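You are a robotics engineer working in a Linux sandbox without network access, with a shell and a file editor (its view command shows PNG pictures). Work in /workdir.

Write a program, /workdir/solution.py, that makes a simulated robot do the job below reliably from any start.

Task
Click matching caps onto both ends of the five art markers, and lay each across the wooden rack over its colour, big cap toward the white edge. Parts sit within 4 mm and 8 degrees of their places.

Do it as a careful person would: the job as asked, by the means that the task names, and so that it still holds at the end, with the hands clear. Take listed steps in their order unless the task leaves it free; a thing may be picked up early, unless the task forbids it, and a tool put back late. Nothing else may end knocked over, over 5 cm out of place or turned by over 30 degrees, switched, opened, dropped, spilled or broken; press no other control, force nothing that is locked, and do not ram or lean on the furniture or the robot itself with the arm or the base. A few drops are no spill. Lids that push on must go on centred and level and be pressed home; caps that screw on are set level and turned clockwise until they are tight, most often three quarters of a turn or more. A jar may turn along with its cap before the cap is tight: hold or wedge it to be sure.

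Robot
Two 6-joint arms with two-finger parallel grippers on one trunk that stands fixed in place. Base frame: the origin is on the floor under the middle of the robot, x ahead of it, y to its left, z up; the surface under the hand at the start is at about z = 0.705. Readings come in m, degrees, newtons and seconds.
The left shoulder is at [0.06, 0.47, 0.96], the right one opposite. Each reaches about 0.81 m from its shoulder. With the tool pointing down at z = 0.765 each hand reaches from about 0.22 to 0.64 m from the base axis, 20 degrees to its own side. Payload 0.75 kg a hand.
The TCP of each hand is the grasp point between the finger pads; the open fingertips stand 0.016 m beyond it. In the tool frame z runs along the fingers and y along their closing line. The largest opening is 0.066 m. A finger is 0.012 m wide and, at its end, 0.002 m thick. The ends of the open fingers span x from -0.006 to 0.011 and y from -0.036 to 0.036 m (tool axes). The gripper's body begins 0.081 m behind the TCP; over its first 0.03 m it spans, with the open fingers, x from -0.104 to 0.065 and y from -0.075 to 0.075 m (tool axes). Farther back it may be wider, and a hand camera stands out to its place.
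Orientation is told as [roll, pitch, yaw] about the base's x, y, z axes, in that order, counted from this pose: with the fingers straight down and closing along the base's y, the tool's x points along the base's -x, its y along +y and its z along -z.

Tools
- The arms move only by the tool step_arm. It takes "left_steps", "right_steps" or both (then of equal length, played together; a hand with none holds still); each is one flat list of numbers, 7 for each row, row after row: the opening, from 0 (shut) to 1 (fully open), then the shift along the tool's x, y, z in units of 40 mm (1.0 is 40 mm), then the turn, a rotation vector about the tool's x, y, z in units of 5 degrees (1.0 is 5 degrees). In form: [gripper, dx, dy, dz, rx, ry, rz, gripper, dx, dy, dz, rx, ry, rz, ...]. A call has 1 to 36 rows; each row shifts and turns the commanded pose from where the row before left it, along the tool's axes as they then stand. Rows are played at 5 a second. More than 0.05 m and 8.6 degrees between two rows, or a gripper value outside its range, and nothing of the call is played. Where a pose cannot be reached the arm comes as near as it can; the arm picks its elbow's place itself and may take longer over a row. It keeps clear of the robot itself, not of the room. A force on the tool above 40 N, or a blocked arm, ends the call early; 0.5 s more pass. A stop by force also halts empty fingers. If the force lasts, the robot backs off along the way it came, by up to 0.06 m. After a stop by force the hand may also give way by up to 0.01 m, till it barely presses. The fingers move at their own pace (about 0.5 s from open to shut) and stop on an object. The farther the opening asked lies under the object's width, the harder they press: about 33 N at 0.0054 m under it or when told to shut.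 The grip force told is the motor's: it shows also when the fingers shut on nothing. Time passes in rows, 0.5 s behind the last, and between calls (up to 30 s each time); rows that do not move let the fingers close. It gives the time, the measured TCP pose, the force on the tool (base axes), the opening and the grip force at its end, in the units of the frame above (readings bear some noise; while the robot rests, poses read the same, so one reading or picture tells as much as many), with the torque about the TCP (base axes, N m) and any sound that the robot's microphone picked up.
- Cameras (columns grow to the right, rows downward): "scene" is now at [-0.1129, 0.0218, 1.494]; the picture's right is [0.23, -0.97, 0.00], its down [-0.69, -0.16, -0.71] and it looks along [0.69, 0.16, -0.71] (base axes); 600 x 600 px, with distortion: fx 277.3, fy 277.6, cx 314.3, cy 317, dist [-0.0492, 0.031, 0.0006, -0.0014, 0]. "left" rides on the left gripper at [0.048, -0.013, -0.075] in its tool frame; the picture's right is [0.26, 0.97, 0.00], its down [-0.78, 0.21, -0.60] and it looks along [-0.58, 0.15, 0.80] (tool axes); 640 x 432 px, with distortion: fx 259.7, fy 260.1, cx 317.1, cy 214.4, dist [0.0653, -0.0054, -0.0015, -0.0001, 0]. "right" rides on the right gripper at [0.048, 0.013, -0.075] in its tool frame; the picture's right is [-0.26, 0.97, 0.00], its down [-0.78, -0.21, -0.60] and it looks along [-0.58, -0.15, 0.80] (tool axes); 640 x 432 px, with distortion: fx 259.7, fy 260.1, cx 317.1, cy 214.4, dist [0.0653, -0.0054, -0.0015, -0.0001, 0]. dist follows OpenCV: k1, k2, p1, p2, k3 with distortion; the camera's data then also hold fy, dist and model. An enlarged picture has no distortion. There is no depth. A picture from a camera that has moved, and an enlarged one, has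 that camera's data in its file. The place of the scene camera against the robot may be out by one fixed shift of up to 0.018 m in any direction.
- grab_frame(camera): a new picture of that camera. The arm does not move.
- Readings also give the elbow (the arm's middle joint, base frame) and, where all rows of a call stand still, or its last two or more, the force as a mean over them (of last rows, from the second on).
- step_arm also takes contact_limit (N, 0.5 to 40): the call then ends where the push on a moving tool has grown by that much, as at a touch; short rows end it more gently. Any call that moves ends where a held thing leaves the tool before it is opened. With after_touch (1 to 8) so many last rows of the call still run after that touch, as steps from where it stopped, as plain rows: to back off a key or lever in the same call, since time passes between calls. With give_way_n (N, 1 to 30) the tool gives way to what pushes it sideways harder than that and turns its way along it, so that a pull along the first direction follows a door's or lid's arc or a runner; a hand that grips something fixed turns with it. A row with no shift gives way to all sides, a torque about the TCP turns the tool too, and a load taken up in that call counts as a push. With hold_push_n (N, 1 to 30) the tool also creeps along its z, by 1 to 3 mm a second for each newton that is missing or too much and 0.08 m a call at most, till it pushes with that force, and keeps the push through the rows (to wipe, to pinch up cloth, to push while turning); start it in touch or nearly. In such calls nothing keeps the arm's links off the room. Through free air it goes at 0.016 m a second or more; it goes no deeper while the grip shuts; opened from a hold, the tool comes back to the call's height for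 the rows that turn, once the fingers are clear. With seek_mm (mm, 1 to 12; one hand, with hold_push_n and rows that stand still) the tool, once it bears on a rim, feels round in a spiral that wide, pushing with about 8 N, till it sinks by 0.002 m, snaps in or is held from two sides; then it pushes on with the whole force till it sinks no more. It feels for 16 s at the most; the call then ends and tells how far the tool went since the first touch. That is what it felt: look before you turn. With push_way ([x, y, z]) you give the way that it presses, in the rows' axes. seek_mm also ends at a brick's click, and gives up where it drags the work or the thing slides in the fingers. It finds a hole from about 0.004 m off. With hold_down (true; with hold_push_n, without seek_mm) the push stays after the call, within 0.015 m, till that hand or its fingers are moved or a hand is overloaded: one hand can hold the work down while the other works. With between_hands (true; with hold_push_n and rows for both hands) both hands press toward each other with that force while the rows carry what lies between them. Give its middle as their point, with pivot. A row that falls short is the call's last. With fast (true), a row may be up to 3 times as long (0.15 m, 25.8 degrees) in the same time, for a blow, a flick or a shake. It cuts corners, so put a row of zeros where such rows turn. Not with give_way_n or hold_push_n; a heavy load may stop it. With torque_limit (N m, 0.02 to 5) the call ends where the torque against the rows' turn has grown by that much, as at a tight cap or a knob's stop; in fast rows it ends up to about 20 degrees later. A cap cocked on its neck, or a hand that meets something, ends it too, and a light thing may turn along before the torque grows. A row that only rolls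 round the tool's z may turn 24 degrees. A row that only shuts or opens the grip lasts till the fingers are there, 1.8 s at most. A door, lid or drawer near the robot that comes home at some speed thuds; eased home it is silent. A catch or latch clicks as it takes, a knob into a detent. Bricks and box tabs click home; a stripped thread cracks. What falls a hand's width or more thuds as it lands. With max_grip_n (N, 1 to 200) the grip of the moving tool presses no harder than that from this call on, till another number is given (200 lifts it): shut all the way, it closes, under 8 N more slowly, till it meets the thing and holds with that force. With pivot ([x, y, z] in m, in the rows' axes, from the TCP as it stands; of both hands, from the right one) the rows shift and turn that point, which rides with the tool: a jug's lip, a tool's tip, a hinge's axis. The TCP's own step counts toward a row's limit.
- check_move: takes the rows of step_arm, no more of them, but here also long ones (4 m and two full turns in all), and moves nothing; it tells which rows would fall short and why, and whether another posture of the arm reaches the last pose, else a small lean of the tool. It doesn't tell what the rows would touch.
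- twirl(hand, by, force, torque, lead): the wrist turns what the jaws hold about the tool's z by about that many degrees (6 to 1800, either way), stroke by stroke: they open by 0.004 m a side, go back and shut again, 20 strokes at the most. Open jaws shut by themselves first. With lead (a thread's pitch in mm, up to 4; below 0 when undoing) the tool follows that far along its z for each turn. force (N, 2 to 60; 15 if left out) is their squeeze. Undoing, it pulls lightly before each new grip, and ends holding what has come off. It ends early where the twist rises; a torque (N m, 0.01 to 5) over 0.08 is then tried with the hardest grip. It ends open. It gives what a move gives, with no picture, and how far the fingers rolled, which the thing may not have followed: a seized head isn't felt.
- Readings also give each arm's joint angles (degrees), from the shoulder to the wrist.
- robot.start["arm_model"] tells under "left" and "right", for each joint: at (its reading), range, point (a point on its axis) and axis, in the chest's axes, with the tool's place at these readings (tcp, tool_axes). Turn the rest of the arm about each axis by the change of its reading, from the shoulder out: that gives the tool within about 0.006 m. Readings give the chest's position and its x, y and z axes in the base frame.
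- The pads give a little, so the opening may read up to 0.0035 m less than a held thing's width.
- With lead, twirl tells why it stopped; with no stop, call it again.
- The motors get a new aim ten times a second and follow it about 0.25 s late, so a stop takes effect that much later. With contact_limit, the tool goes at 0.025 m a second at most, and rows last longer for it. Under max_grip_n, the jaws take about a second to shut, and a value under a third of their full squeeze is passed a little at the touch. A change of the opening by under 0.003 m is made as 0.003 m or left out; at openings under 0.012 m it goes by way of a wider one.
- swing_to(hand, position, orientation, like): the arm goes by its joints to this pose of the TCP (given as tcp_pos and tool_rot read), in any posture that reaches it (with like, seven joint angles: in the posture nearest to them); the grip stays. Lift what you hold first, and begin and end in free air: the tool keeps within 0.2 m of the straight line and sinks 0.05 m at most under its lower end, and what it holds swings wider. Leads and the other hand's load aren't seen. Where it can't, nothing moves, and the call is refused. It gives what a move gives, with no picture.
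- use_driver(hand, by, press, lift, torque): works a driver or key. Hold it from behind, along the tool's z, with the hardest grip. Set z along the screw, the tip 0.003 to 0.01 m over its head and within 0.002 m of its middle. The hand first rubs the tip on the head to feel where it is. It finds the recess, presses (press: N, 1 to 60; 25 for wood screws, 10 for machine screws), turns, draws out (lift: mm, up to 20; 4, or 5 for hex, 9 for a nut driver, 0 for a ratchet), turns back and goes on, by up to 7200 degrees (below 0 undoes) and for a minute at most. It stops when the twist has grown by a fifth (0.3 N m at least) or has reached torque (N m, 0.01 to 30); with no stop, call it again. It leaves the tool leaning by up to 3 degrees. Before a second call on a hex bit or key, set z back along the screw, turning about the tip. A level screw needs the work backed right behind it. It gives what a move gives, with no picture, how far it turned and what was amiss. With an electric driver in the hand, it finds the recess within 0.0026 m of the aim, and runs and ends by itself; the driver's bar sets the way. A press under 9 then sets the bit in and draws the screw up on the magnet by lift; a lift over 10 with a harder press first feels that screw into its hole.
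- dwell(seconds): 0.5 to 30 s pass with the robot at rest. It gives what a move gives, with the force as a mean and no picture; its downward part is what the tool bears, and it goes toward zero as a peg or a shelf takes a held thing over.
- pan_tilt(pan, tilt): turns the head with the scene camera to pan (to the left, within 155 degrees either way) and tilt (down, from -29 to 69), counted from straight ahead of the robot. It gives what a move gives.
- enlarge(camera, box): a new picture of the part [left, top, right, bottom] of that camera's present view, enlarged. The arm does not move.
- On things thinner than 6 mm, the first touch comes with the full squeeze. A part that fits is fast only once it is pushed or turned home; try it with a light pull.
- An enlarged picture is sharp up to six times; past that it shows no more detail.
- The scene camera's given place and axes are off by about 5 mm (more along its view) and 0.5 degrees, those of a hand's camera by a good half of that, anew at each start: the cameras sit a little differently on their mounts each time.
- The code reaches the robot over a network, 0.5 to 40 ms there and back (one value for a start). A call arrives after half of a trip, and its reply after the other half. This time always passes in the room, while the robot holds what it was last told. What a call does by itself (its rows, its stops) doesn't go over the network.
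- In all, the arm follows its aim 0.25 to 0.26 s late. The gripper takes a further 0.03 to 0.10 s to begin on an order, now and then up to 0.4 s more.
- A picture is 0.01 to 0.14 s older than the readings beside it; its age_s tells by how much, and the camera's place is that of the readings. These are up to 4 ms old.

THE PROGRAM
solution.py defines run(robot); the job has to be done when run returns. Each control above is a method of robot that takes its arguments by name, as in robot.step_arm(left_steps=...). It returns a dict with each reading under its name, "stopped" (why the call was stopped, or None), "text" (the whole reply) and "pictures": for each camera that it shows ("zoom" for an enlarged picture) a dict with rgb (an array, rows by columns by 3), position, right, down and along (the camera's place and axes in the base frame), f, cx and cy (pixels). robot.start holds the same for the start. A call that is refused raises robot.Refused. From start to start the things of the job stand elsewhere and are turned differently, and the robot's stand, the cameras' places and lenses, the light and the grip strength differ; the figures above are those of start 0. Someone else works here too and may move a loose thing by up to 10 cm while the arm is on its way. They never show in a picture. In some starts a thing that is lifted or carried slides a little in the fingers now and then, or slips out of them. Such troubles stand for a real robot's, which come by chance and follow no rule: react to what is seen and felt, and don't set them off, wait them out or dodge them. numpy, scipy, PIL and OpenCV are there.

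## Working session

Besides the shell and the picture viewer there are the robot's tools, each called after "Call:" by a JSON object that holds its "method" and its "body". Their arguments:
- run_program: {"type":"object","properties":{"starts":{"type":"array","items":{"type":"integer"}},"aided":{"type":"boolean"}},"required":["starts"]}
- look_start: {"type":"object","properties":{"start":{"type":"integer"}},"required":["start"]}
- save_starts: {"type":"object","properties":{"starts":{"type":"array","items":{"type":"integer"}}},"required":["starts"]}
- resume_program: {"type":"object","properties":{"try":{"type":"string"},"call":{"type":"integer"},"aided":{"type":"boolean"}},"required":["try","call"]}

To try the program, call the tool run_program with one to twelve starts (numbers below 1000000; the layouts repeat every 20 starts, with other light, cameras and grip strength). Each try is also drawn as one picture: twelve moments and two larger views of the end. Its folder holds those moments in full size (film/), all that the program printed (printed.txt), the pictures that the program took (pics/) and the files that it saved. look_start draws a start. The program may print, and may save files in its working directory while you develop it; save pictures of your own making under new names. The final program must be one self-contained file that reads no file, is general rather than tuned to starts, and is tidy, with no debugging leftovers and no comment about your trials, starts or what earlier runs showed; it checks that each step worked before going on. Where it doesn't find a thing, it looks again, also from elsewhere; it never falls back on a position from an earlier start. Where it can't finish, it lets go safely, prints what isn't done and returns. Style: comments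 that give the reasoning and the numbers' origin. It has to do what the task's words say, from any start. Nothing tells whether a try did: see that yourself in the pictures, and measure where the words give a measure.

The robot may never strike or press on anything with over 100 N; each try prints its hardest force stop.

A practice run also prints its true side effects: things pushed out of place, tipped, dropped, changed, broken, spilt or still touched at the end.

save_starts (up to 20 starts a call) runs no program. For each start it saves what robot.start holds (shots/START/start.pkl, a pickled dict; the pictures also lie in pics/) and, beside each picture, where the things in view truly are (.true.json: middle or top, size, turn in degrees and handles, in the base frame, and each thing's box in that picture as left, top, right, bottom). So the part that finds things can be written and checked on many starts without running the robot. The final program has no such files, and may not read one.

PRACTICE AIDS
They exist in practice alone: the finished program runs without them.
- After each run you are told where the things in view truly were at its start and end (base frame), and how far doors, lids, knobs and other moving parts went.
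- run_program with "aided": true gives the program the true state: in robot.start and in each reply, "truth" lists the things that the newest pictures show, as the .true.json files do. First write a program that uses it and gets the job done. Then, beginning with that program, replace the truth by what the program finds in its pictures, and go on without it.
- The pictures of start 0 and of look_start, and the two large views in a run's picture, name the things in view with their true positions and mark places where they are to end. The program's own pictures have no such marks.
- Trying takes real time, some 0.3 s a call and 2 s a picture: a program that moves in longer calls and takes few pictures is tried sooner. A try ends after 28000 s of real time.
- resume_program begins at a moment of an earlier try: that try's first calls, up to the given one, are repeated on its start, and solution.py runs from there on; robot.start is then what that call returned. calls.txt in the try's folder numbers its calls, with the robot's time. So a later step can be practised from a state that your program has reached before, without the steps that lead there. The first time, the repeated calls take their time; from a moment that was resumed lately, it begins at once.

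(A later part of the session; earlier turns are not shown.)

```bash
cd /workdir && sed -n 860,1330p sol.py
```

```text
        angles = Rotation.from_matrix(T[:3, :3] @ DOWN[:3, :3]).as_euler('xyz', degrees=True)
        self.call('swing_to', hand=arm.side, position=T[:3, 3].tolist(), orientation=angles.tolist(),
                  like=np.insert(q / DEG, 2, 0).tolist())
        arm.aim = q

    def anchor(self, arm):
        """Long relative moves let the robot's aim drift from ours: an absolute move makes the two agree again."""
        with suppress(self.robot.Refused):
            self.swing(arm, arm.aim)

    def go(self, goals, **options):
        """Arrive at {arm: joint angles}. First take up the joints' friction, so that all of them start together."""
        if any(q is None for q in goals.values()):
            raise Trouble('out of reach')
        way = {arm: np.clip((q - arm.q) / (0.12 * DEG), -1, 1) for arm, q in goals.items()}
        self.drive({arm: arm.q + arm.lead(arm.q, way[arm]) for arm in goals},
                   {arm: q + arm.lead(q, way[arm]) for arm, q in goals.items()}, **options)
        for arm, q in goals.items():
            arm.adapt(q - arm.q, way[arm])
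            # Sag and friction explain a centimetre or two and some degrees; more means that something is in the way.
            if norm(between(arm.tcp, arm.chain(q)[0]) / UNITS / np.repeat([35, 20], 3)) > 1:
                arm.aim = arm.q + arm.lead(arm.q)
                raise Trouble(f'the {arm.side} hand has not arrived')

    def move(self, hands, **options):
        """Bring the hands to {arm: true pose}."""
        self.go({arm: arm.solve(H) for arm, H in hands.items()}, **options)

    def travel(self, hands):
        """A long move, which begins by lifting whatever hangs low."""
        low = {arm: arm.raised(CLEAR + 0.015 - arm.lowest()) for arm in hands if arm.lowest() < CLEAR}
        if low:
            self.go(low)
        for arm, H in hands.items():
            if arm.holds and arm.holds.slack and norm(between(arm.hand(), H)[3:]) > 60 * DEG:
                self.turn_level(arm, H)
        self.move(hands, rest=1)
        for arm in hands:
            self.anchor(arm)

    def turn_level(self, arm, H):
        """Turn a marker with a loose cap high up, where the wrist is bent enough to keep it level all the way round."""
        for end in (arm.hand(), H):
            places = [shift(0.38, y * arm.outward, 0.94) @ heading(end @ arm.grip) for y in (0.2, 0.35)]
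            high = min((hand_at(place, arm.grip, 0) for place in places), key=lambda H: self.strain(arm, H))
            if self.strain(arm, high) < np.inf:
                self.move({arm: high})

    def relax(self):
        """Stop pushing: command both arms to where they are."""
        self.drive({arm: arm.q + arm.lead(arm.q) for arm in self.arms}, speed=8 * MM, rest=1)

    def correct(self, arms, miss):
        """One small step of the arms that takes the weighted miss(joint angles) toward zero."""
        q = np.concatenate([arm.q for arm in arms])
        ease, step = np.tile(Arm.EASE, len(arms)), np.zeros(len(q))
        J = jacobian(lambda x: miss(*x.reshape(-1, 6)), q)
        for _ in range(2):
            step -= np.linalg.solve(J.T @ J + np.diag(ease ** -2), J.T @ miss(*(q + step).reshape(-1, 6)))
        self.go(dict(zip(arms, (q + step).reshape(-1, 6))), speed=4 * MM, rest=1)

    def settle(self, arm, H, tolerance, tries=6):
        """Creep to a pose until within a tolerance (mm along the tool's axes), sparing the shoulder where possible."""
        scale = np.r_[0.2 * MM * np.array(tolerance), [0.6 * DEG] * 3]
        for _ in range(tries):
            miss = between(H, arm.hand())
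            if norm(miss[:3] / MM / tolerance) < 1 and norm(miss[3:]) < 1.5 * DEG:
                break
            q = arm.solve(H)
            if q is None or abs(q[1] - arm.q[1]) > 0.6 * DEG:
                self.go({arm: q}, speed=8 * MM, rest=1)
            else:
                self.correct([arm], lambda q: between(H, arm.hand(q)) / scale)
        trace('settle', arm, _, between(H, arm.hand()))
        # The fingers, the notches and the soft joints forgive another 3 mm.
        if norm(between(H, arm.hand())[:3] / MM / np.add(tolerance, 3)) > 1:
            raise Trouble(f'the {arm.side} hand does not get to its place')

    def jaws(self, arm, opening):
        """Open or shut (mm) and wait for the fingers."""
        arm.opening = opening
        self.drive({arm: arm.aim}, rest=2)

    def withdraw(self, arm):
        """Draw the fingers back between their own line and straight up, in steps, so that a late joint drags nothing."""
        H = arm.hand()
        for way in (5, 12, 25, 60):
            q = arm.solve(shift(*unit(UP - 3 * H[:3, 2]) * way * MM) @ H)
            self.go({arm: arm.raised(way / 2 * MM) if q is None else q}, speed=max(5, way / 3) * MM, rest=1)

    def let_go(self, arm):
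        arm.holds = None
        self.jaws(arm, RELEASE)
        self.withdraw(arm)

    def aside(self, arm):
        """Where a hand is out of the other's way and out of the head's view: with a load, still over the mat."""
        if not arm.holds:
            return shift(0.3, 0.5 * arm.outward, 0.95) @ DOWN
        H = arm.hand()
        spot = shift(np.clip(H[0, 3], 0.33, 0.42), 0.24 * arm.outward, max(CLEAR + 0.02 + H[2, 3] - arm.lowest(), 0.8))
        return min((spot @ turn(z=yaw * DEG) @ pose(H[:3, :3]) for yaw in range(-90, 91, 15)),
                   key=lambda H: self.strain(arm, H) + self.winding(arm, H))

    def make_room(self, *arms):
        """Send these hands aside, unless they are there already."""
        far = {arm: H for arm in arms for H in [self.aside(arm)] if norm(H[:3, 3] - arm.hand()[:3, 3]) > 0.04}
        if far:
            self.travel(far)

    # ------------------------------------------------------------ looking

    def picture(self, camera, middle=None, size=None):
        """A plain picture, or an enlarged square about a direction (both as tangents of the view angle)."""
        if middle is None:
            reply = self.ask('grab_frame', camera=camera)
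        else:
            plain = self.plain[camera]
            size = round(size * plain['f'])
            corner = np.multiply(middle, plain['f']) + [plain['cx'], plain['cy']] - size / 2
            left, top = np.clip(corner, 0, np.array(plain['rgb'].shape[1::-1]) - size).astype(int).tolist()
            reply = self.ask('enlarge', camera=camera, box=[left, top, left + size, top + size])
        picture, = reply['pictures'].values()
        trace('picture', self, camera, picture, reply)
        return picture

    def wrist_view(self, arm):
        """A wrist camera's picture. The first one of an empty hand also tells where the camera sits against the fingers."""
        view = View(self.picture(arm.side), arm.side)
        if not arm.knows_fingers and not arm.holds:
            fit = Fit([(view, lambda eye: finger_edges(arm.width), None)], lambda x: [inv(arm.eye) @ twist(x)],
                      [4 * MM] * 3 + [0.15 * DEG] * 3, [16, 8, 4, 2])
            trace('fingers', arm.side, fit.hits, fit.tried, fit.x / UNITS)
            if fit.hits[0] > 0.6 * fit.tried[0]:
                arm.eye, arm.knows_fingers = inv(twist(fit.x)) @ arm.eye, True
        return view

    def close_up(self, point):
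        """The head camera's sharpest view of a point: 100 of its 600 pixels, which is the sixfold enlargement."""
        X = apply(inv(self.head), point)
        return View(self.picture('scene', X[:2] / X[2], 0.36), 'scene')

    def overview(self):
        """Three enlarged pictures of the table, joined into one."""
        # Each is enlarged 4.5 times; side by side they span the mat and a margin round it.
        f, centre, joined = 1250, np.array([850, 250]), np.zeros((600, 1700, 3), np.uint8)
        for across in (-0.44, 0.44, 0):
            tile = self.picture('scene', (across, 0.04), 0.48)
            scale = f / tile['f']
            cv2.warpAffine(tile['rgb'], np.c_[scale * np.eye(2), centre - scale * np.array([tile['cx'], tile['cy']])],
                           joined.shape[1::-1], joined, cv2.INTER_CUBIC, cv2.BORDER_TRANSPARENT)
        return View({**tile, 'rgb': joined, 'f': f, 'cx': centre[0], 'cy': centre[1]}, 'scene')

    def first_look(self):
        """Find the parts, and by them correct the head camera's pose and mark out the mat."""
        for pan, tilt in ((0, 53), (8, 50), (-8, 56)):
            self.call('pan_tilt', pan=pan, tilt=tilt)
            view = self.overview()
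            self.head = view.pose
            plan = Plan(view, self.head)
            for thing in self.loose():
                self.locate(thing, view, plan)
            # Over half of the 16 things are enough for this; the rest are searched for when they are needed.
            if len(self.lying()) > 8:
                self.level(view)
                parts = np.vstack([apply(thing.pose, thing.axis(2)) for thing in self.lying() if thing is not self.rack])
                self.mat = parts.min(0), parts.max(0)
                return
        raise Trouble('the markers and caps cannot be made out')

    def survey(self):
        """With the hands aside, find where everything is now, and whether the loose caps are still on."""
        self.make_room(*self.arms)
        view = self.overview()
        plan = Plan(view, self.head)
        for thing in self.loose():
            if thing.kind == 'marker' and thing.colour in self.rack.has:
                thing.pose, thing.play = self.rack.pose @ slot(thing.colour), ON_MAT
            self.locate(thing, view, plan)
            gone = {kind for kind in thing.slack if thing.seen and not thing.wears(kind, view, self.head)}
            thing.has, thing.slack = thing.has - gone, thing.slack - gone
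        if self.rack.seen:
            # Three times the accepted error still hides the slot's patch.
            self.rack.has = {marker.colour for marker in self.markers if self.misfit(marker) < 3}

    def locate(self, thing, view, plan):
        """Confirm a thing where it was, or else search the whole table for it."""
        eye, found = self.camera(view.camera), []
        others = [other for other in self.lying() if other is not thing and (thing.kind in END or other.kind == thing.kind)]

        def rated(at, reaches, bonus=0):
            """A guess fitted and scored. It loses where a like thing lies, or where a wrist camera has found nothing."""
            if thing is self.rack:
                level, tipped = (thing.match(view, eye, stance, reaches, ON_MAT) for stance in stances(at))
                trace('stances', round(level[0], 2), round(tipped[0], 2))
                share, at = tipped if tipped[0] > level[0] + 0.08 else level
            else:
                share, at = thing.match(view, eye, at, reaches, thing.play)
            taken = any(other.distance(at[None, :3, 3]) < MM for other in others if other.colour in (None, thing.colour))
            missed = view.camera == 'scene' and thing.missed is not None and norm(at[:3, 3] - thing.missed) < 4 * MM
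            return share + bonus - 0.25 * (taken or missed), at
        if thing.pose is not None:
            found.append(rated(thing.pose, (8, 4, 3), 0.05))
        if not found or found[0][0] < GOOD[thing.kind]:
            flips = (0, np.pi) if thing.kind == 'marker' else (0,)
            found += [rated(at @ turn(z=flip), (10, 5, 3)) for at in plan.guesses(thing) for flip in flips]
        share, at = max(found, key=first, default=(0, None))
        thing.seen = share > ENOUGH[thing.kind]
        trace('locate', self, thing, [f[0] for f in found], at)
        if thing.seen:
            # Farther off than a fit can err: it has been moved, and what was known of how it lies no longer holds.
            if thing.pose is not None and norm(between(thing.pose, at) / [8, 8, 20, 90, 20, 20] / UNITS) > 1:
                thing.mouth_seen, thing.play = False, thing.play if thing is self.rack else ADRIFT
            thing.pose, thing.missed = at, None

    def search(self, thing):
        """Look for what the head doesn't see with the cameras of the empty hands."""
        for arm in self.arms:
            for x, y in ((0.22, 0.25), (0.4, 0.3), (0.4, 0.12), (0.25, 0.05), (0.4, -0.05)):
                H = shift(x, y * arm.outward, 0.84) @ DOWN
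                if not (thing.seen or arm.holds) and self.strain(arm, H) < 5:
                    arm.opening = FULL_OPEN
                    self.travel({arm: H})
                    view = self.wrist_view(arm)
                    self.observe([view], [arm])
                    self.locate(thing, view, Plan(view, self.camera(arm.side)))
            self.make_room(arm)
        return thing.seen

    def level(self, view):
        """Correct the head camera's height and lean by the known sizes of what lies on the level mat."""
        things = self.lying()
        shapes, owners = zip(*[(shape, i) for i, thing in enumerate(things) for shape in thing.shapes(view)])

        def poses(x):
            head = pose(rot([x[0], x[1], 0]) @ self.head[:3, :3], self.head[:3, 3] + UP * x[2])
            return head, [thing.pose @ twist(d) for thing, d in zip(things, x[3:].reshape(-1, 6))]

        def place(x):
            head, at = poses(x)
            return [inv(head) @ at[i] for i in owners]
        play = [np.maximum(ON_MAT, 5 * SEARCH)] * len(things)
        fit = Fit(shapes, place, np.r_[0.5 * DEG, 0.5 * DEG, 12 * MM, np.ravel(play)], (5, 3, 3))
        trace('level', fit.x[:3] / [DEG, DEG, MM], np.sqrt(np.diag(fit.cov))[:3] / [DEG, DEG, MM], np.round(fit.hits / fit.tried, 2))
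        self.head, at = poses(fit.x)
        for thing, T in zip(things, at):
            thing.pose = T

    def camera(self, name):
        """A camera's true pose."""
        if name == 'scene':
            return self.head
        arm = self.arms[SIDES.index(name)]
        return arm.hand() @ arm.eye

    def rough_offset(self, arm, view, cov):
        """Of many possible errors of the hand, the one that lays most coloured spots on their colour."""
        errors = np.random.default_rng(0).multivariate_normal(np.zeros(6), cov, 4000)
        score = -0.05 * np.sum(errors @ np.linalg.inv(cov) * errors, 1)
        for colour in HUE:
            spots = [apply(thing.pose, np.array([x, y, 0]) * MM)
                     for thing in self.lying() for x, y, paint, sign in thing.spots() if paint == colour and sign > 0]
            X = apply(inv(arm.hand()), np.reshape(spots, (-1, 3)))
            X = X[(apply(inv(arm.eye), X)[:, 2] > 0.05) & (norm(X) < 0.3)]
            if len(X):
                X = apply(inv(arm.eye), X - errors[:, None, :3] - np.cross(errors[:, None, 3:], X))
                uv = view.pixel(X)
                glow = cv2.GaussianBlur(np.clip(view.colour(colour) / 0.4, 0, 1), (0, 0), 5)
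                score += np.sum(sample(glow, uv) * view.inside(uv), 1)
        return errors[score.argmax()]

    def find_grip(self, arm, view):
        """Things slide in the fingers: try the grip from several starts, and change to one that fits clearly better."""
        def attempt(slide, pitch):
            grip = nudged(arm.grip, [slide * MM, 0, 0, pitch * DEG, 0])
            fit = Fit(arm.holds.shapes(view), lambda x: [inv(arm.eye) @ nudged(grip, x)], IN_HAND, (10, 5, 3))
            return fit.hits[0], nudged(grip, fit.x)
        hits, grip = max((attempt(*start) for start in product((-14, -7, 0, 7, 14), (-12, 0, 12))), key=first)
        if hits > 1.15 * attempt(0, 0)[0] + 5:
            trace('slid', str(arm.holds), hits, attempt(0, 0)[0], between(arm.grip, grip) / UNITS)
            arm.grip = grip

    def observe(self, views, arms, lying=True):
        """Fit the hands, what they hold and (with lying) what lies about to pictures of one moment, and learn from it.
        Gives the fitted poses, and the share of each thing's outline that was found."""
        for arm, view in zip(arms, views):
            if arm.holds and lying:
                self.find_grip(arm, view)
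        doubts = {arm: arm.doubt() for arm in arms}
        hands = {arm: arm.hand() for arm in arms}
        holder = {arm.holds: arm for arm in arms if arm.holds}
        shapes, owners = [], []
        for view in views:
            for thing in self.lying() * lying + list(holder):
                at = hands[holder[thing]] @ holder[thing].grip if thing in holder else thing.pose
                X = apply(inv(self.camera(view.camera)) @ at, thing.axis())
                # Beyond 0.35 m, a marker is only some ten pixels thick in a wrist view.
                if view.inside(view.pixel(X[X[:, 2] > 0.03])).any() and (view.camera == 'scene' or norm(X).min() < 0.35):
                    for shape in thing.shapes(view):
                        shapes.append(shape)
                        owners.append(thing)
        if not shapes:
            return {}, {}
        blocks = {arm: doubts[arm][1] for arm in arms}
        for thing in owners:
            blocks[thing] = np.diag((IN_HAND if thing in holder else thing.play) ** 2)
        ends = np.cumsum([len(b) for b in blocks.values()])
        part = {key: slice(end - len(b), end) for (key, b), end in zip(blocks.items(), ends)}

        def poses(x):
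            at = {arm: hands[arm] @ twist(x[part[arm]]) for arm in arms}
            for thing in dict.fromkeys(owners):
                d = x[part[thing]]
                at[thing] = at[holder[thing]] @ nudged(holder[thing].grip, d) if thing in holder else thing.pose @ twist(d)
            return at

        def place(x):
            at = poses(x)
            eyes = {'scene': inv(self.head), **{arm.side: inv(at[arm] @ arm.eye) for arm in arms}}
            return [eyes[shape[0].camera] @ at[thing] for shape, thing in zip(shapes, owners)]
        guess, reaches = np.zeros(ends[-1]), (12, 8, 5, 3)
        # A hand that may be 6 mm off could lock on to the wrong edges of a 15 mm part: place it by colours first.
        if len(views) == 1 and np.trace(blocks[arms[0]][:3, :3]) > (6 * MM) ** 2:
            guess[:6] = self.rough_offset(arms[0], views[0], blocks[arms[0]])
            reaches = (16,) + reaches
        fit = Fit(shapes, place, block_diag(*blocks.values()), reaches, guess)
        for arm in arms:
            arm.learn(*doubts[arm], fit.x[part[arm]], fit.cov[part[arm], part[arm]])
            if arm.holds in part:
                arm.grip = nudged(arm.grip, fit.x[part[arm.holds]])
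        trace('observe', fit, part, shapes, owners)
        own = {thing: np.array([owner is thing for owner in owners]) for thing in owners}
        return poses(fit.x), {thing: fit.hits[k].sum() / max(fit.tried[k].sum(), 30) for thing, k in own.items()}

    def sight(self, arm, thing):
        """Where a lying thing is, by the wrist camera. It is trouble if it isn't where it was."""
        view = self.wrist_view(arm)
        at, share = self.observe([view], [arm])
        eye = self.camera(arm.side)
        # The head camera only gave its sight line: it may lie on the table, on the mat, or on top of something.
        if thing.play is ADRIFT:
            ray = thing.pose[:3, 3] - self.head[:3, 3]
            heights = MAT + (REST[thing.kind] + np.array([-9, 0, 8, 16])) * MM - thing.pose[2, 3]
            share[thing], at[thing] = max((thing.match(view, eye, shift(*ray * h / ray[2]) @ thing.pose, (12, 8, 5, 3), ADRIFT)
                                           for h in heights), key=first)
            if share[thing] > CLOSE[thing.kind]:
                thing.pose = at[thing]
        trace('sight', str(thing), round(share.get(thing, 0), 2), thing in at and between(thing.pose, at[thing]) / UNITS)
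        for cap in self.caps.values():
            if share.get(cap, 0) > 0.6 and cap is not arm.holds and not cap.mouth_seen:
                cap.find_mouth(view, inv(eye) @ at[cap])
        if share.get(thing, 0) < CLOSE[thing.kind]:
            thing.missed = thing.pose[:3, 3]
            raise Trouble(f'the {thing} is not where it was')
        return at[thing]

    # ------------------------------------------------------------ planning

    def strain(self, arm, H, opening=None, target=None):
        """How awkward a hand pose is: about 1 is fine, and from HARD on it isn't tried. It grows as the elbow straightens,
        a joint nears its end or the gripper nears the trunk. With an opening it is a pose down among the things: then the
        way up from it must be in reach too, and the hand should keep 4 mm from all but its target."""
        q = arm.solve(H, exact=False)
        if q is None or q[2] < 27 * DEG or arm.room(q) < 2.5 * DEG:
            return np.inf
        strain = (max(46 - q[2] / DEG, 0) ** 2 / 100 + max(15 - arm.room(q) / DEG, 0) ** 2 / 50
                  + max((TRUNK_GAP - trunk_gap(arm.chain(q)[0])) / MM, 0) ** 2 / 25)
        if opening is not None:
            above = arm.solve(shift(z=0.07) @ H, exact=False)
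            if above is None or arm.room(above) < 2 * DEG:
                return np.inf
            points = apply(H, hand_points(opening))
            near = [thing.distance(points) for thing in self.lying()
                    if thing is not target and norm(thing.pose[:3, 3] - H[:3, 3]) < 0.25]
            gap = min(near + [points[-len(BODY):, 2].min() - MAT - 15 * MM]) / MM
            strain += max(4 - gap, 0) ** 2 / 4
        return strain

    def winding(self, arm, H):
        """A small cost for the turning of the joints on the way to a pose."""
        q = arm.solve(H, exact=False)
        return 0 if q is None else np.sum(((q - arm.q) / (90 * DEG)) ** 2)

    def grasps(self, arm, thing):
        """Ways to take a lying thing, as (strain, grip, roll). A finished marker may also be taken by a cap."""
        parts = [thing.kind] + (list(END) if len(thing.has - thing.slack) == 2 else [])
        found = []
        # A cap is always taken with the camera toward its mouth, so that it can watch the nib go in.
        for part, way, tilt in product(parts, (1, -1) if thing.kind == 'marker' else (1,), np.arange(-35, 36, 5) * DEG):
            options = []
            for roll in np.arange(-30, 31, 5) * DEG:
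                grip = grip_for(part, way, tilt, roll)
                grip = grip if part == thing.kind else marker_in(part, grip)
                strain = self.strain(arm, hand_at(thing.pose, grip, roll), 2 * RADIUS[part] + 10, thing)
                # Upright grasps hold best; a roll costs more than a tilt, as it lifts one finger toward the part's top.
                strain += (tilt / (25 * DEG)) ** 2 + (roll / (13 * DEG)) ** 2 + (part != thing.kind) * (2 - way)
                options.append((strain, grip, roll))
            found.append(min(options, key=first))
        return sorted(found, key=first)

    def berth(self, arm, place, grip, target=None):
        """The easiest roll for laying a held thing at a place, as (strain, roll)."""
        return min((self.strain(arm, hand_at(place, grip, roll), RELEASE, target) + (roll / (15 * DEG)) ** 2, roll)
                   for roll in np.arange(-30, 31, 5) * DEG)

    def effort(self, arm, H):
        """Strain of a pose for pushing: a straight elbow's friction would read as a great force and stop the arm."""
        q = arm.solve(H, exact=False)
        return np.inf if q is None else self.strain(arm, H) + max(75 - q[2] / DEG, 0) ** 2 / 150

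    def places(self):
        """Spots and headings all over the part of the mat that the things came from."""
        low, high = self.mat
        for x, y, yaw in product(np.linspace(low[0], high[0], 9), np.linspace(low[1], high[1], 31), range(0, 360, 30)):
            yield shift(x, y, MAT) @ turn(z=yaw * DEG)

    def room_for(self, points):
        """How far some points are from all that lies about, or lay there when it was last seen."""
        return min(thing.distance(points) for thing in self.loose() if thing.pose is not None)

    def raising(self, marker, low):
        """The easiest way to stand the marker in the left hand upright where the right can press on it:
        its poses on the way, the left hand's roll, and the right hand's lean and spin.
        A loose lower cap would fall off in the air, so then the marker rises with that cap close to the mat."""
        left, right = self.arms
        rises, options = np.arange(10 if low in marker.slack else 50, 91, 20) * DEG, []
        for place in self.places():
            stages = [standing(place, low, rise) for rise in rises]
            gap = self.room_for(apply(stages[0], marker.axis(15))) / MM
            # 14 mm leave room for a barrel's radius and a finger.
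            for roll in np.array([-30, 0, 30] if gap > 14 else []) * DEG:
                hands = [hand_at(at, left.grip, roll) for at in stages]
                if self.strain(left, hands[-1]) < HARD:
                    top = place[:3, 3] + UP * 2 * sum(HALF.values()) * MM
                    strain, *stance = min((self.effort(right, poke(top, hands[-1], lean, spin)) + lean / (15 * DEG), lean, spin)
                                          for lean, spin in product((15 * DEG, 30 * DEG), (-90 * DEG, 90 * DEG)))
                    if strain < HARD:
                        strain += max(self.strain(left, H, 2 * RADIUS['marker']) for H in hands) + max(30 - gap, 0) ** 2 / 100
                        options.append((strain + (roll / (30 * DEG)) ** 2, stages, roll, stance))
        strain, *plan = min(options, key=first, default=[np.inf])
        trace('raising', len(options), round(strain, 1), plan and (plan[0][-1][:3, 3], plan[0][0][:2, 0] * -END[low], plan[1] / DEG, np.array(plan[2]) / DEG))
        if strain > 2 * HARD:
            raise Trouble(f'there is no room to stand the {marker} up')
        return plan

    # ------------------------------------------------------------ handling

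    def peek(self, arm, thing):
        """Look at a thing and its neighbours from beyond one end; at a cap, until it is clear which end is open."""
        def strain(H):
            return self.strain(arm, H) + 10 * (1 + H[2, 2])
        # The camera looks back under the hand, so a hand 0.1 m off and tilted away from an end faces that end.
        stations = [min((hand_at(thing.pose, grip_for(thing.kind, way, tilt * DEG), roll * DEG) @ shift(z=-0.1)
                         for roll in range(-40, 41, 10)), key=strain) for way in (1, -1) for tilt in (-20, -35)]
        arm.opening = FULL_OPEN
        for H in sorted(stations, key=strain):
            if strain(H) < np.inf:
                self.travel({arm: H})
                self.sight(arm, thing)
                if thing.mouth_seen or thing.kind == 'marker':
                    return
        raise Trouble(f'the {thing} cannot be seen well enough')

    def pick(self, arm, thing, grip, roll):
        """Take a lying thing, after a last look from 35 mm above it; then look how it sits in the fingers.
        The jaws open only 5 mm a side beyond it, to pass between its neighbours."""
        arm.opening = 2 * RADIUS[thing.kind] + 10
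        above = hand_at(thing.pose, grip, roll) @ shift(z=-0.035)
        self.travel({arm: shift(z=0.02) @ above @ shift(z=-0.02)})
        self.move({arm: above}, rest=1)
        H = hand_at(self.sight(arm, thing), grip, roll)
```

```bash
cd /workdir && sed -n 1330,1810p sol.py
```

```text
        H = hand_at(self.sight(arm, thing), grip, roll)
        self.move({arm: H @ shift(z=-8 * MM)}, speed=10 * MM)
        self.settle(arm, H, (1.5, 2, 0.8))
        arm.holds, arm.grip = thing, grip
        if thing.kind == 'marker':
            self.rack.has.discard(thing.colour)
        self.jaws(arm, 0)
        self.move({arm: shift(z=0.015) @ H}, speed=6 * MM, rest=1)
        self.move({arm: shift(z=0.07) @ H}, speed=15 * MM, rest=1)
        self.observe([self.wrist_view(arm)], [arm])

    def hover(self, arm, place, roll):
        """Carry what is held to 65 mm over a place, which clears a marker on the rack."""
        self.make_room(self.other(arm))
        self.travel({arm: hand_at(shift(z=0.065) @ place, arm.grip, roll)})

    def put(self, arm, place, roll, drop):
        """Let a thing go from just above its place (drop, mm), so that the hand doesn't press on what is below."""
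        self.move({arm: hand_at(shift(z=(drop + 10) * MM) @ place, arm.grip, roll)}, speed=12 * MM, rest=1)
        self.settle(arm, hand_at(shift(z=(drop + 4) * MM) @ place, arm.grip, roll), (1.5, 1.5, 3))
        self.settle(arm, hand_at(shift(z=drop * MM) @ place, arm.grip, roll), (1, 1.5, 1.5), 4)
        arm.holds.pose, arm.holds.play, arm.holds.missed = place, ON_MAT, None
        self.let_go(arm)

    def lay_down(self, arm):
        """Lay what a hand holds on a free spot of the mat that suits whoever needs it next."""
        thing, (low, high), options = arm.holds, self.mat, []
        taker = self.right if thing.kind in END else self.left if len(thing.has) < 2 or thing.slack else self.other(arm)
        grip = footing(thing)[1] if self.to_squeeze(thing) else grip_for(thing.kind, 1, 0)
        for place in self.places():
            place = shift(z=REST[thing.kind] * MM) @ place
            points = apply(place, thing.axis(15))
            # The mat reaches at least a centimetre beyond the outermost parts.
            if np.maximum(low - points, points - high)[:, :2].max() < 10 * MM and (gap := self.room_for(points)) > 14 * MM:
                now, later = self.strain(arm, hand_at(place, arm.grip, 0)) / 4, self.strain(taker, hand_at(place, grip, 0)) / 4
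                options.append((min(now, 5) + min(later, HARD) + max(35 - gap / MM, 0) ** 2 / 100
                                + norm(place[:3, 3] - arm.hand()[:3, 3]), place))
        # Only the likeliest spots get the slow check for the fingers' room.
        strain, roll, place = min(((rank + strain, roll, place) for rank, place in sorted(options, key=first)[:30]
                                   for strain, roll in [self.berth(arm, place, arm.grip)]), key=first, default=(np.inf, 0, 0))
        trace('lay_down', str(thing), len(options), strain, roll / DEG, strain < np.inf and (place[:3, 3], place[:2, 0]))
        if strain == np.inf:
            raise Trouble(f'there is no room to lay the {thing} down')
        self.hover(arm, place, roll)
        self.move({arm: hand_at(shift(z=0.035) @ place, arm.grip, roll)}, rest=1)
        self.observe([self.wrist_view(arm)], [arm])
        self.put(arm, place, roll, 1)
        self.make_room(arm)

    def empty_hands(self):
        for arm in self.arms:
            if arm.holds:
                self.lay_down(arm)

    def find_slot(self, arm, low, place):
        """Look at the rack from just above a slot, or with the hand leant where that hides the slot."""
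        patch = apply(place, np.array([[-PATCH_X, 0, -SEATED], [PATCH_X, 0, -SEATED]]) * MM)
        floor = apply(low, arm.outline())[:, 2].min()
        leant = [low @ turn(y=lean * DEG) for lean in (-35, -20, 15, 30, 45)]
        stations = [low] + [shift(z=max(0.025, floor - apply(H, arm.outline())[:, 2].min())) @ H for H in leant]

        def cost(H):
            return self.strain(arm, H) / 4 + 20 * (not arm.sees(H, patch)) + norm(between(low, H)[3:])
        for H in sorted(stations, key=cost)[:3]:
            if cost(H) < np.inf:
                self.move({arm: H}, rest=1)
                with suppress(Trouble):
                    return self.sight(arm, self.rack) @ slot(arm.holds.colour)
        raise Trouble('the rack is not where it was')

    def shelve(self, arm):
        """Lay the held marker in its slot. The notches centre it over the last 2.5 mm; only its place along them is ours."""
        marker = arm.holds
        place = self.rack.pose @ slot(marker.colour)
        strain, roll = self.berth(arm, place, arm.grip)
        trace('shelve', arm.side, strain, roll / DEG)
        if strain > HARD:
            self.lay_down(arm)
            raise Trouble(f'the {marker} cannot be put on the rack with this grasp')
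        self.hover(arm, place, roll)
        low = hand_at(shift(z=0.035) @ place, arm.grip, roll)
        place = self.find_slot(arm, low, place)
        # The hand's errors change with its posture, so after a leant look they are measured again upright.
        if norm(between(low, arm.hand())[3:]) > 10 * DEG:
            self.move({arm: hand_at(shift(z=0.035) @ place, arm.grip, roll)}, speed=15 * MM, rest=1)
            self.observe([self.wrist_view(arm)], [arm])
        self.rack.has.add(marker.colour)
        marker.shelved += 1
        self.put(arm, place, roll, 2.5)

    # ------------------------------------------------------------ capping

    def offset(self, left=None, right=None):
        """The cap's mouth against the marker's end: gap to home, two shifts and two tilts."""
        kind = self.right.holds.kind
        end = self.left.hand(left) @ self.left.grip @ seat(kind)
        mouth = inv(end) @ self.right.hand(right) @ self.right.grip @ shift(HALF[kind] * MM)
        return np.r_[mouth[:3, 3], -mouth[1:3, 0]]

    def advance(self, gap, stray=1.8):
        """Bring the cap to this gap and within stray of the marker's axis (both mm). False if something holds it back."""
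        # Being in line matters more than the gap.
        scale = np.array([0.3 * MM, 0.1 * MM, 0.1 * MM, 0.2 * DEG, 0.2 * DEG])
        for _ in range(4):
            self.correct(self.arms, lambda left, right: (self.offset(left, right) - [gap * MM, 0, 0, 0, 0]) / scale)
            off = self.offset() / MM
            self.gap = off[0]
            trace('advance', gap, off[:3], self.offset()[3:] / DEG)
            if abs(off[0] - gap) < 2.5 and norm(off[1:3]) < stray:
                return True
        return off[0] - gap < 4

    def cross_fit(self, arm, views, start=(0, 0, 0)):
        """Fit one hand, from this shift (mm) on, by its load in the other cameras and the other's load in its own."""
        other, H = self.other(arm), arm.hand()
        own = [view.camera == arm.side for view in views]
        eyes, load = [inv(self.camera(view.camera)) for view in views], other.hand() @ other.grip

        def place(x):
            hand = H @ twist(x)
            return [inv(hand @ arm.eye) @ load if mine else eye @ hand @ arm.grip for mine, eye in zip(own, eyes)]
        shapes = [(other if mine else arm).holds.shapes(view)[0] for mine, view in zip(own, views)]
        return Fit(shapes, place, np.repeat([12 * MM, DEG], 3), (14, 7, 4), np.r_[start, 0, 0, 0] * MM)

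    def find_hand(self, arm, view, views):
        """In a new posture a hand may be farther off than a fit reaches: search 20 mm all round for a clearly better match."""
        self.find_grip(arm, view)
        fits = [self.cross_fit(arm, views, start) for start in product(range(-20, 21, 10), repeat=3)]
        best = max(fits, key=lambda fit: fit.hits.sum())
        trace('find_hand', arm.side, best.hits, self.cross_fit(arm, views).hits, best.x / UNITS)
        if best.hits.sum() > 1.3 * self.cross_fit(arm, views).hits.sum() + 10:
            arm.loosen(5 * MM)
            J, cov = arm.doubt()
            arm.learn(J, cov, best.x, cov)

    def watch(self, afresh=False):
        """Measure cap against marker in three pictures, and tell whether they bear the result out.
        After a long move (afresh), the hands are first searched for, and what lies about gives each one's lean."""
        end = self.left.hand() @ self.left.grip @ seat(self.right.holds.kind)
        views = [self.wrist_view(arm) for arm in self.arms] + [self.close_up(end[:3, 3])]
        if afresh:
            # A true match mostly finds over a third of the marker's outline, in the right camera and in the head camera.
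            fit = self.cross_fit(self.left, views)
            if (fit.hits <= 0.3 * fit.tried)[1:].any():
                for arm, view in zip(self.arms, views):
                    self.find_hand(arm, view, views)
            self.observe(views, self.arms)
            trace('stage', self.offset()[:3] / MM, self.offset()[3:] / DEG)
        for arm in self.arms:
            arm.loosen((2.5 if afresh else 1) * MM)
        self.observe(views, self.arms, lying=False)
        self.gap = self.offset()[0] / MM
        trace('watch', self.offset()[:3] / MM, self.offset()[3:] / DEG)
        # Stray edges give a handful of hits; a true match gives about a hundred for the marker, and dozens for the cap.
        hits = [self.cross_fit(arm, views).hits.sum() for arm in self.arms]
        trace('in_sight', hits)
        return hits[0] > 30 and hits[1] > 10

    def meet(self):
        """Bring marker and cap into line in the air, the hands rolled apart, where both arms can push well."""
        kind, options = self.right.holds.kind, []
        apart = {arm: shift(0, 0.07 * arm.outward, 0.02) for arm in self.arms}
        # Midway between the shoulders, and low over the mat in case something falls. The grippers' bodies are wider
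        # than the two grips are apart, so the hands roll 93 degrees apart; their cameras then also see different sides.
        for x, y, yaw in product((0.39, 0.36, 0.33, 0.3), (0, -0.04, 0.04), range(-30, 31, 10)):
            end = shift(x, y, 0.8) @ turn(z=yaw * DEG)
            cap = end @ turn(x=45 * DEG) @ shift((NIB[kind] + 25 + HALF[kind]) * MM) @ turn(z=np.pi)
            hands = {self.left: end @ turn(x=-48 * DEG) @ inv(seat(kind)) @ inv(self.left.grip),
                     self.right: cap @ inv(self.right.grip)}
            detour = ((x - 0.39) / 0.08) ** 2 + (y / 0.06) ** 2 + (yaw / 12) ** 2
            efforts = [max(self.effort(arm, H), self.strain(arm, apart[arm] @ H)) for arm, H in hands.items()]
            options.append((sum(efforts) + detour, hands))
        hands = min(options, key=first)[1]
        self.travel({arm: apart[arm] @ H for arm, H in hands.items()})
        self.move(hands, speed=12 * MM, rest=1)
        for arm, H in hands.items():
            self.settle(arm, H, (4, 4, 4))
        # Until the first cap is on, the errors in this posture are unknown: measure them while still far apart.
        if not any(marker.has for marker in self.markers):
            self.watch(afresh=True)
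        self.advance(NIB[kind] + 15, 4)

    def slide_on(self):
        """Thread the cap over the nib in short steps, measuring before the nib's tip and twice on the way."""
        kind = self.right.holds.kind
        self.advance(NIB[kind] + 7)
        if not self.watch(afresh=True):
            return False
        self.advance(NIB[kind] + 4, 1.2)
        for gaps in (np.linspace(NIB[kind] + 1, NIB[kind] - 5, 3), np.linspace(NIB[kind] - 6, GUIDE[kind], 5)):
            if not (all(self.advance(gap) for gap in gaps) and self.watch()):
                return False
        return True

    def draw_off(self):
        """Take the cap straight back off the nib."""
        for gap in np.linspace(self.offset()[0] / MM, NIB[self.right.holds.kind] + 7, 4)[1:]:
            self.advance(gap, 4)

    def push(self, arm, point, force):
        """The change of an arm's aim that makes it push with this force at this point, by the joints' springs."""
        return arm.chain(arm.q)[1].T @ np.r_[force, np.cross(point - arm.hand()[:3, 3], force)] / arm.STIFFNESS

    def press(self):
        """Push cap and marker together, ever harder, until they click or slide. Tell whether the cap is at its seat.
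        The force readings are mostly friction, so the push is set by the joints' springs instead."""
        end, seated = self.left.hand() @ self.left.grip @ seat(self.right.holds.kind), None
        for force, more in zip(FORCES, np.diff(FORCES, prepend=0)):
            self.drive({arm: arm.aim + self.push(arm, end[:3, 3], end[:3, 0] * more * arm.outward) for arm in self.arms},
                       speed=3 * MM, rest=1)
            self.gap = self.offset()[0] / MM
            trace('press', force, self.offset()[:3] / MM, self.offset()[3:] / DEG, self.reply['left_contact_force'], self.reply['right_contact_force'])
            # 12 N overcome the arms' friction. A cap that is still 4 mm off by then has caught on something, and
            # hands that close in by 3.5 mm more without a click are sliding along the parts.
            if seated is None and force >= 12:
                seated = self.gap
            if self.snaps or (seated is not None and (seated > 4 or self.gap < seated - 3.5)):
                break
        self.relax()
        return self.snaps or seated < 4

    def click(self):
        """Put the cap in the right hand on the marker in the left. Both hands then hold the marker."""
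        left, right = self.arms
        marker, cap = left.holds, right.holds
        self.meet()
        self.snaps = 0
        for _ in range(4):
            try:
                if (self.gap < GUIDE[cap.kind] + 3 or self.slide_on()) and self.press():
                    break
                self.draw_off()
            except Trouble as trouble:
                print(trouble)
                if self.snaps or not (left.holds and right.holds):
                    break
                self.gap = self.offset()[0] / MM
        trace('clicked', str(cap), self.snaps, round(self.gap, 1))
        # A cap that is over the nib without a click stays on, to be pressed home later.
        if self.snaps or (left.holds and self.gap < (NIB[cap.kind] if right.holds else GUIDE[cap.kind])):
            marker.has.add(cap.kind)
            if not self.snaps:
                marker.slack.add(cap.kind)
            if right.holds:
                right.holds, right.grip = marker, marker_in(cap.kind, right.grip)
            return
        if left.holds and right.holds:
            # It may be the wrong way round.
            cap.mouth_seen = False
            self.recover()
            self.empty_hands()
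        raise Trouble(f'the {cap} has not gone on')

    def press_down(self, marker, low, stance):
        """Push ever harder on the upright marker's top with the right hand's shut fingertips, until its loose caps click."""
        left, right = self.arms
        high, = set(END) - {low}

        def top():
            return (left.hand() @ left.grip @ face(high))[:3, 3]

        def above(gap):
            return poke(top() + UP * gap * MM, left.hand(), *stance)
        right.opening = 0
        self.travel({right: above(60)})
        self.observe([self.wrist_view(right)], [right])
        # The cap's end is only 13 to 16 mm wide: measure twice on the way down.
        for gap in (35, 14):
            self.settle(right, above(gap), (2, 2, 3))
            for arm in self.arms:
                arm.loosen(MM)
            self.observe([self.wrist_view(arm) for arm in self.arms], self.arms)
        for gap in (6, 1):
            self.settle(right, above(gap), (1.2, 1.2, 2))
        aim = top()
        try:
            for more in np.diff(FORCES, prepend=0):
                tip = apply(right.hand(), TIP)
                stray = (tip - aim) / MM
                trace('poke', more, stray, (top() - aim) / MM, self.reply['left_contact_force'], self.reply['right_contact_force'])
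                # Stop before the fingertips slide off the cap's end; until then, steer them back with 0.3 N a millimetre.
                if self.snaps >= len(marker.slack) or norm(stray / [7, 7, 14]) > 1:
                    break
                self.drive({right: right.aim + self.push(right, tip, np.r_[-0.3 * stray[:2], -more])}, speed=3 * MM, rest=1)
        finally:
            self.relax()
            self.withdraw(right)

    def squeeze(self, marker):
        """Click home caps that are too stiff for the fingers' friction: stand the marker on the mat and press on its top."""
        left, right = self.arms
        low, grip = footing(marker)
        strain, roll = self.berth(left, marker.pose, grip, marker)
        trace('squeeze', str(marker), low, strain, roll / DEG)
        # Where the left hand can't take it in that grip, it is first laid somewhere better.
        if strain > HARD:
            arm = min(self.arms, key=lambda arm: self.grasps(arm, marker)[0][0])
            self.fetch(arm, marker)
            return self.lay_down(arm)
        if marker.play is ADRIFT:
            self.peek(left, marker)
        self.pick(left, marker, grip, roll)
        self.snaps, marker.squeezed = 0, marker.squeezed + 1
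        stages, roll, stance = self.raising(marker, low)

        def hand(at, height):
            return shift(z=height * MM) @ hand_at(at, left.grip, roll)
        self.travel({left: hand(stages[0], 60)})
        self.observe([self.wrist_view(left)], [left])
        for at in stages:
            self.move({left: hand(at, 6)}, speed=10 * MM, rest=1)
        for _ in range(3):
            with suppress(Trouble):
                self.observe([self.wrist_view(left), self.close_up(stages[-1][:3, 3])], [left])
                self.settle(left, hand(stages[-1], 0), (3, 3, 1.5))
                self.press_down(marker, low, stance)
            self.make_room(right)
            if self.snaps >= len(marker.slack):
                marker.slack = set()
                break
        for at in stages[::-1]:
            self.move({left: hand(at, 8)}, speed=10 * MM, rest=1)

    # ------------------------------------------------------------ the job

    def fetch(self, arm, thing, later=lambda grip: 0):
        """Pick a thing up with the grasp that is easiest now and later. later(grip): the strain of what comes next."""
        self.make_room(self.other(arm))
        if not arm.knows_fingers or thing.play is ADRIFT or (thing.kind in END and not thing.mouth_seen):
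            self.peek(arm, thing)
        options = [(now + min(later(grip), HARD), grip, roll) for now, grip, roll in self.grasps(arm, thing)]
        strain, grip, roll = min(options, key=first)
        trace('plan', str(thing), arm.side, round(strain, 1), 'tilt', round(np.arcsin(grip[2, 0]) / DEG), 'way', round(grip[0, 0]), 'roll', round(roll / DEG))
        if strain == np.inf:
            raise Trouble(f'the {thing} is out of reach')
        self.pick(arm, thing, grip, roll)

    def relay(self, arm, thing):
        """Where the other arm reaches a thing much better, let it bring the thing over. Tell whether it did."""
        helper, strain = self.other(arm), self.grasps(arm, thing)[0][0]
        if strain < 12 or strain < self.grasps(helper, thing)[0][0] + 8:
            return False
        self.empty_hands()
        self.fetch(helper, thing)
        self.lay_down(helper)
        return True

    def finish(self, marker):
        """Take one marker from whatever state it is in to the rack. After a detour it returns early, to be called anew."""
        left, right = self.arms
        caps = [self.caps[kind, marker.colour] for kind in END if kind not in marker.has]
        for thing in [self.rack, marker] + caps:
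            if thing in self.loose() and not thing.seen and not self.search(thing):
                marker.rounds += 2
                self.empty_hands()
                raise Trouble(f'the {thing} is nowhere to be seen')
        for arm, needs in ((left, [marker]), (right, caps or [marker])):
            if arm.holds and arm.holds not in needs:
                return self.lay_down(arm)
            if caps and any(self.relay(arm, thing) for thing in needs if thing is not arm.holds):
                return
        if self.to_squeeze(marker):
            if left.holds or right.holds:
                return self.empty_hands()
            self.squeeze(marker)
            if not left.holds:
                return
        # Which hand can lay it on the rack depends on how the rack is turned: the left by the barrel, or the right
        # by the last cap.
        place = self.rack.pose @ slot(marker.colour)

        def by_barrel(arm, grip):
            return self.berth(arm, place, grip, marker)[0]

        def by_cap(cap, grip):
            return HANDOVER + by_barrel(right, marker_in(cap.kind, grip))
        if not (caps or left.holds or right.holds):
            arm = min(self.arms, key=lambda arm: min(now + min(by_barrel(arm, grip), HARD)
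                                                     for now, grip, _ in self.grasps(arm, marker)))
            self.fetch(arm, marker, lambda grip: by_barrel(arm, grip))
        if caps and not right.holds:
            for cap in caps:
                if not cap.mouth_seen:
                    self.make_room(left)
                    self.peek(right, cap)
        # The cap by which the right hand could best do that goes on last.
        ease = {cap: np.inf if cap is right.holds else min(now + by_cap(cap, grip) for now, grip, _ in self.grasps(right, cap))
                for cap in caps}
        caps.sort(key=lambda cap: (cap is not right.holds, -ease[cap]))
        if caps and not left.holds:
            self.fetch(left, marker, lambda grip: min(by_barrel(left, grip), ease[caps[-1]]))
        for cap in caps:
            stay = by_barrel(left, left.grip) if cap is caps[-1] else 0
            if not right.holds:
                self.fetch(right, cap, lambda grip: min(stay, by_cap(cap, grip)) if stay > HANDOVER else 0)
            self.click()
            if not (left.holds and right.holds):
                raise Trouble(f'one hand has lost the {marker}')
            self.let_go(left if stay > HANDOVER + by_barrel(right, right.grip) and not marker.slack else right)
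        if self.to_squeeze(marker):
            return self.lay_down(left)
        self.shelve(left if left.holds else right)

    def recover(self):
        """Bring both hands up into free air, and make the robot's aim known again by an absolute move."""
        if self.left.holds and self.left.holds is self.right.holds:
            self.let_go(self.right)
        for arm in self.arms:
            if not arm.holds and arm.lowest() < 0.82:
                self.jaws(arm, RELEASE)
                self.withdraw(arm)
        self.make_room(*self.arms)
        for arm in self.arms:
            arm.aim = arm.q + arm.lead(arm.q)
            self.anchor(arm)

    def todo(self):
        """The markers that aren't capped and in place."""
        return [marker for marker in self.markers if self.misfit(marker) > 1]

    def begin(self):
        for arm in self.arms:
            self.swing(arm, arm.solve(self.aside(arm)))
        self.first_look()

    def work(self):
        """Survey and do the next marker until all are done, or have used up their rounds."""
        troubles = 0
        for _ in range(6 * ROUNDS):
            try:
                if troubles:
                    self.recover()
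                self.survey()
                # What has gone wrong twice running would likely do so again with the same grips.
                if troubles % 3 == 2:
                    self.empty_hands()
                trace('checkpoint', self)
                todo = [marker for marker in self.todo() if marker.rounds < ROUNDS]
                if not todo:
                    return
                marker = max(todo, key=self.urgency)
                marker.rounds += 1
                self.finish(marker)
                troubles = 0
            except (Trouble, self.robot.Refused, np.linalg.LinAlgError) as trouble:
                print(f'{trouble}: looking again')
                troubles += 1

    def stop(self):
        """Lay down whatever is still held, and take the hands clear."""
        for _ in range(3):
            with suppress(Trouble, self.robot.Refused):
                if self.left.holds or self.right.holds:
                    self.recover()
                    self.empty_hands()
                return self.make_room(*self.arms)

    def report(self):
        for marker in self.markers:
            faults = [f'its {kind} cap is not on' for kind in END if kind not in marker.has]
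            faults += [f'its {kind} cap was not heard to click' for kind in marker.slack]
            faults += ['it is not in its place on the rack'] * (marker in self.todo())
            print(f'{marker}: ' + ('not done: ' + ', '.join(faults) if faults else 'done'))

    def urgency(self, marker):
        """What is in hand comes first, and one that keeps failing lets the others go ahead. Otherwise the far slots
        come first, so that the arm doesn't lean over a marker that is done."""
        held = any(arm.holds and arm.holds.colour == marker.colour for arm in self.arms)
        far = norm((self.rack.pose @ slot(marker.colour))[:3, 3] - self.left.points[1]) if self.rack.seen else 0
        return held, -(marker.rounds // 5), far


def run(robot):
    job = Job(robot)
    try:
        job.begin()
        job.work()
    except (Trouble, robot.Refused) as trouble:
        print(trouble)
    job.stop()
    job.report()
```

```bash
cd /workdir && cat lg.sh; ls runs | tail -20; bash lg.sh 038_start306 310 325 '\] (same|locate)' | cut -c1-220 | head -80
```

```text
#!/bin/bash
# lg.sh run from to [all]
f=runs/$1/out.txt; pat='\] (advance|obs|press|mouth|same|settle|watch|CHECK|fingers|meet|level)'; [ -n "$4" ] && pat="$4"
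awk -v a=${2:-0} -v b=${3:-99999} '{n=substr($1,2,length($1)-2)+0; if(n>=a&&n<=b)print}' $f | grep -v -E "$pat" | sed -e 's/  */ /g' -e 's/\[ /[/g' | cut -c1-${W:-200}
034_start31
034_start38
035_start100
035_start101
035_start105
035_start112
035_start113
035_start115
036_start105
037_start202
037_start203
037_start204
037_start205
037_start210
037_start211
037_start218
037_start219
038_start306
038_start309
038_start317
[310] obs right [-0.23 -0.2 -0.27 -0. 0.12 0.01] hits 639 809
[310] sight big blue cap 1.0 [0. 0. 0. 0. 0. 0.]
[310] plan big blue cap right 4.6 tilt -15 way 1 roll -5
[314] obs right [-0.66 0.06 0.59 -0.03 0.02 -0.01] hits 407 519
[314] sight big blue cap 1.0 [0. 0. 0. 0. 0. 0.]
[314] mouth small yellow cap True 1.06
[321] settle right 5 [-3.15 2.14 -3.46] [-0.92 -1.06 0.15]
[321] PRINT the right hand does not get to its place: looking again
```

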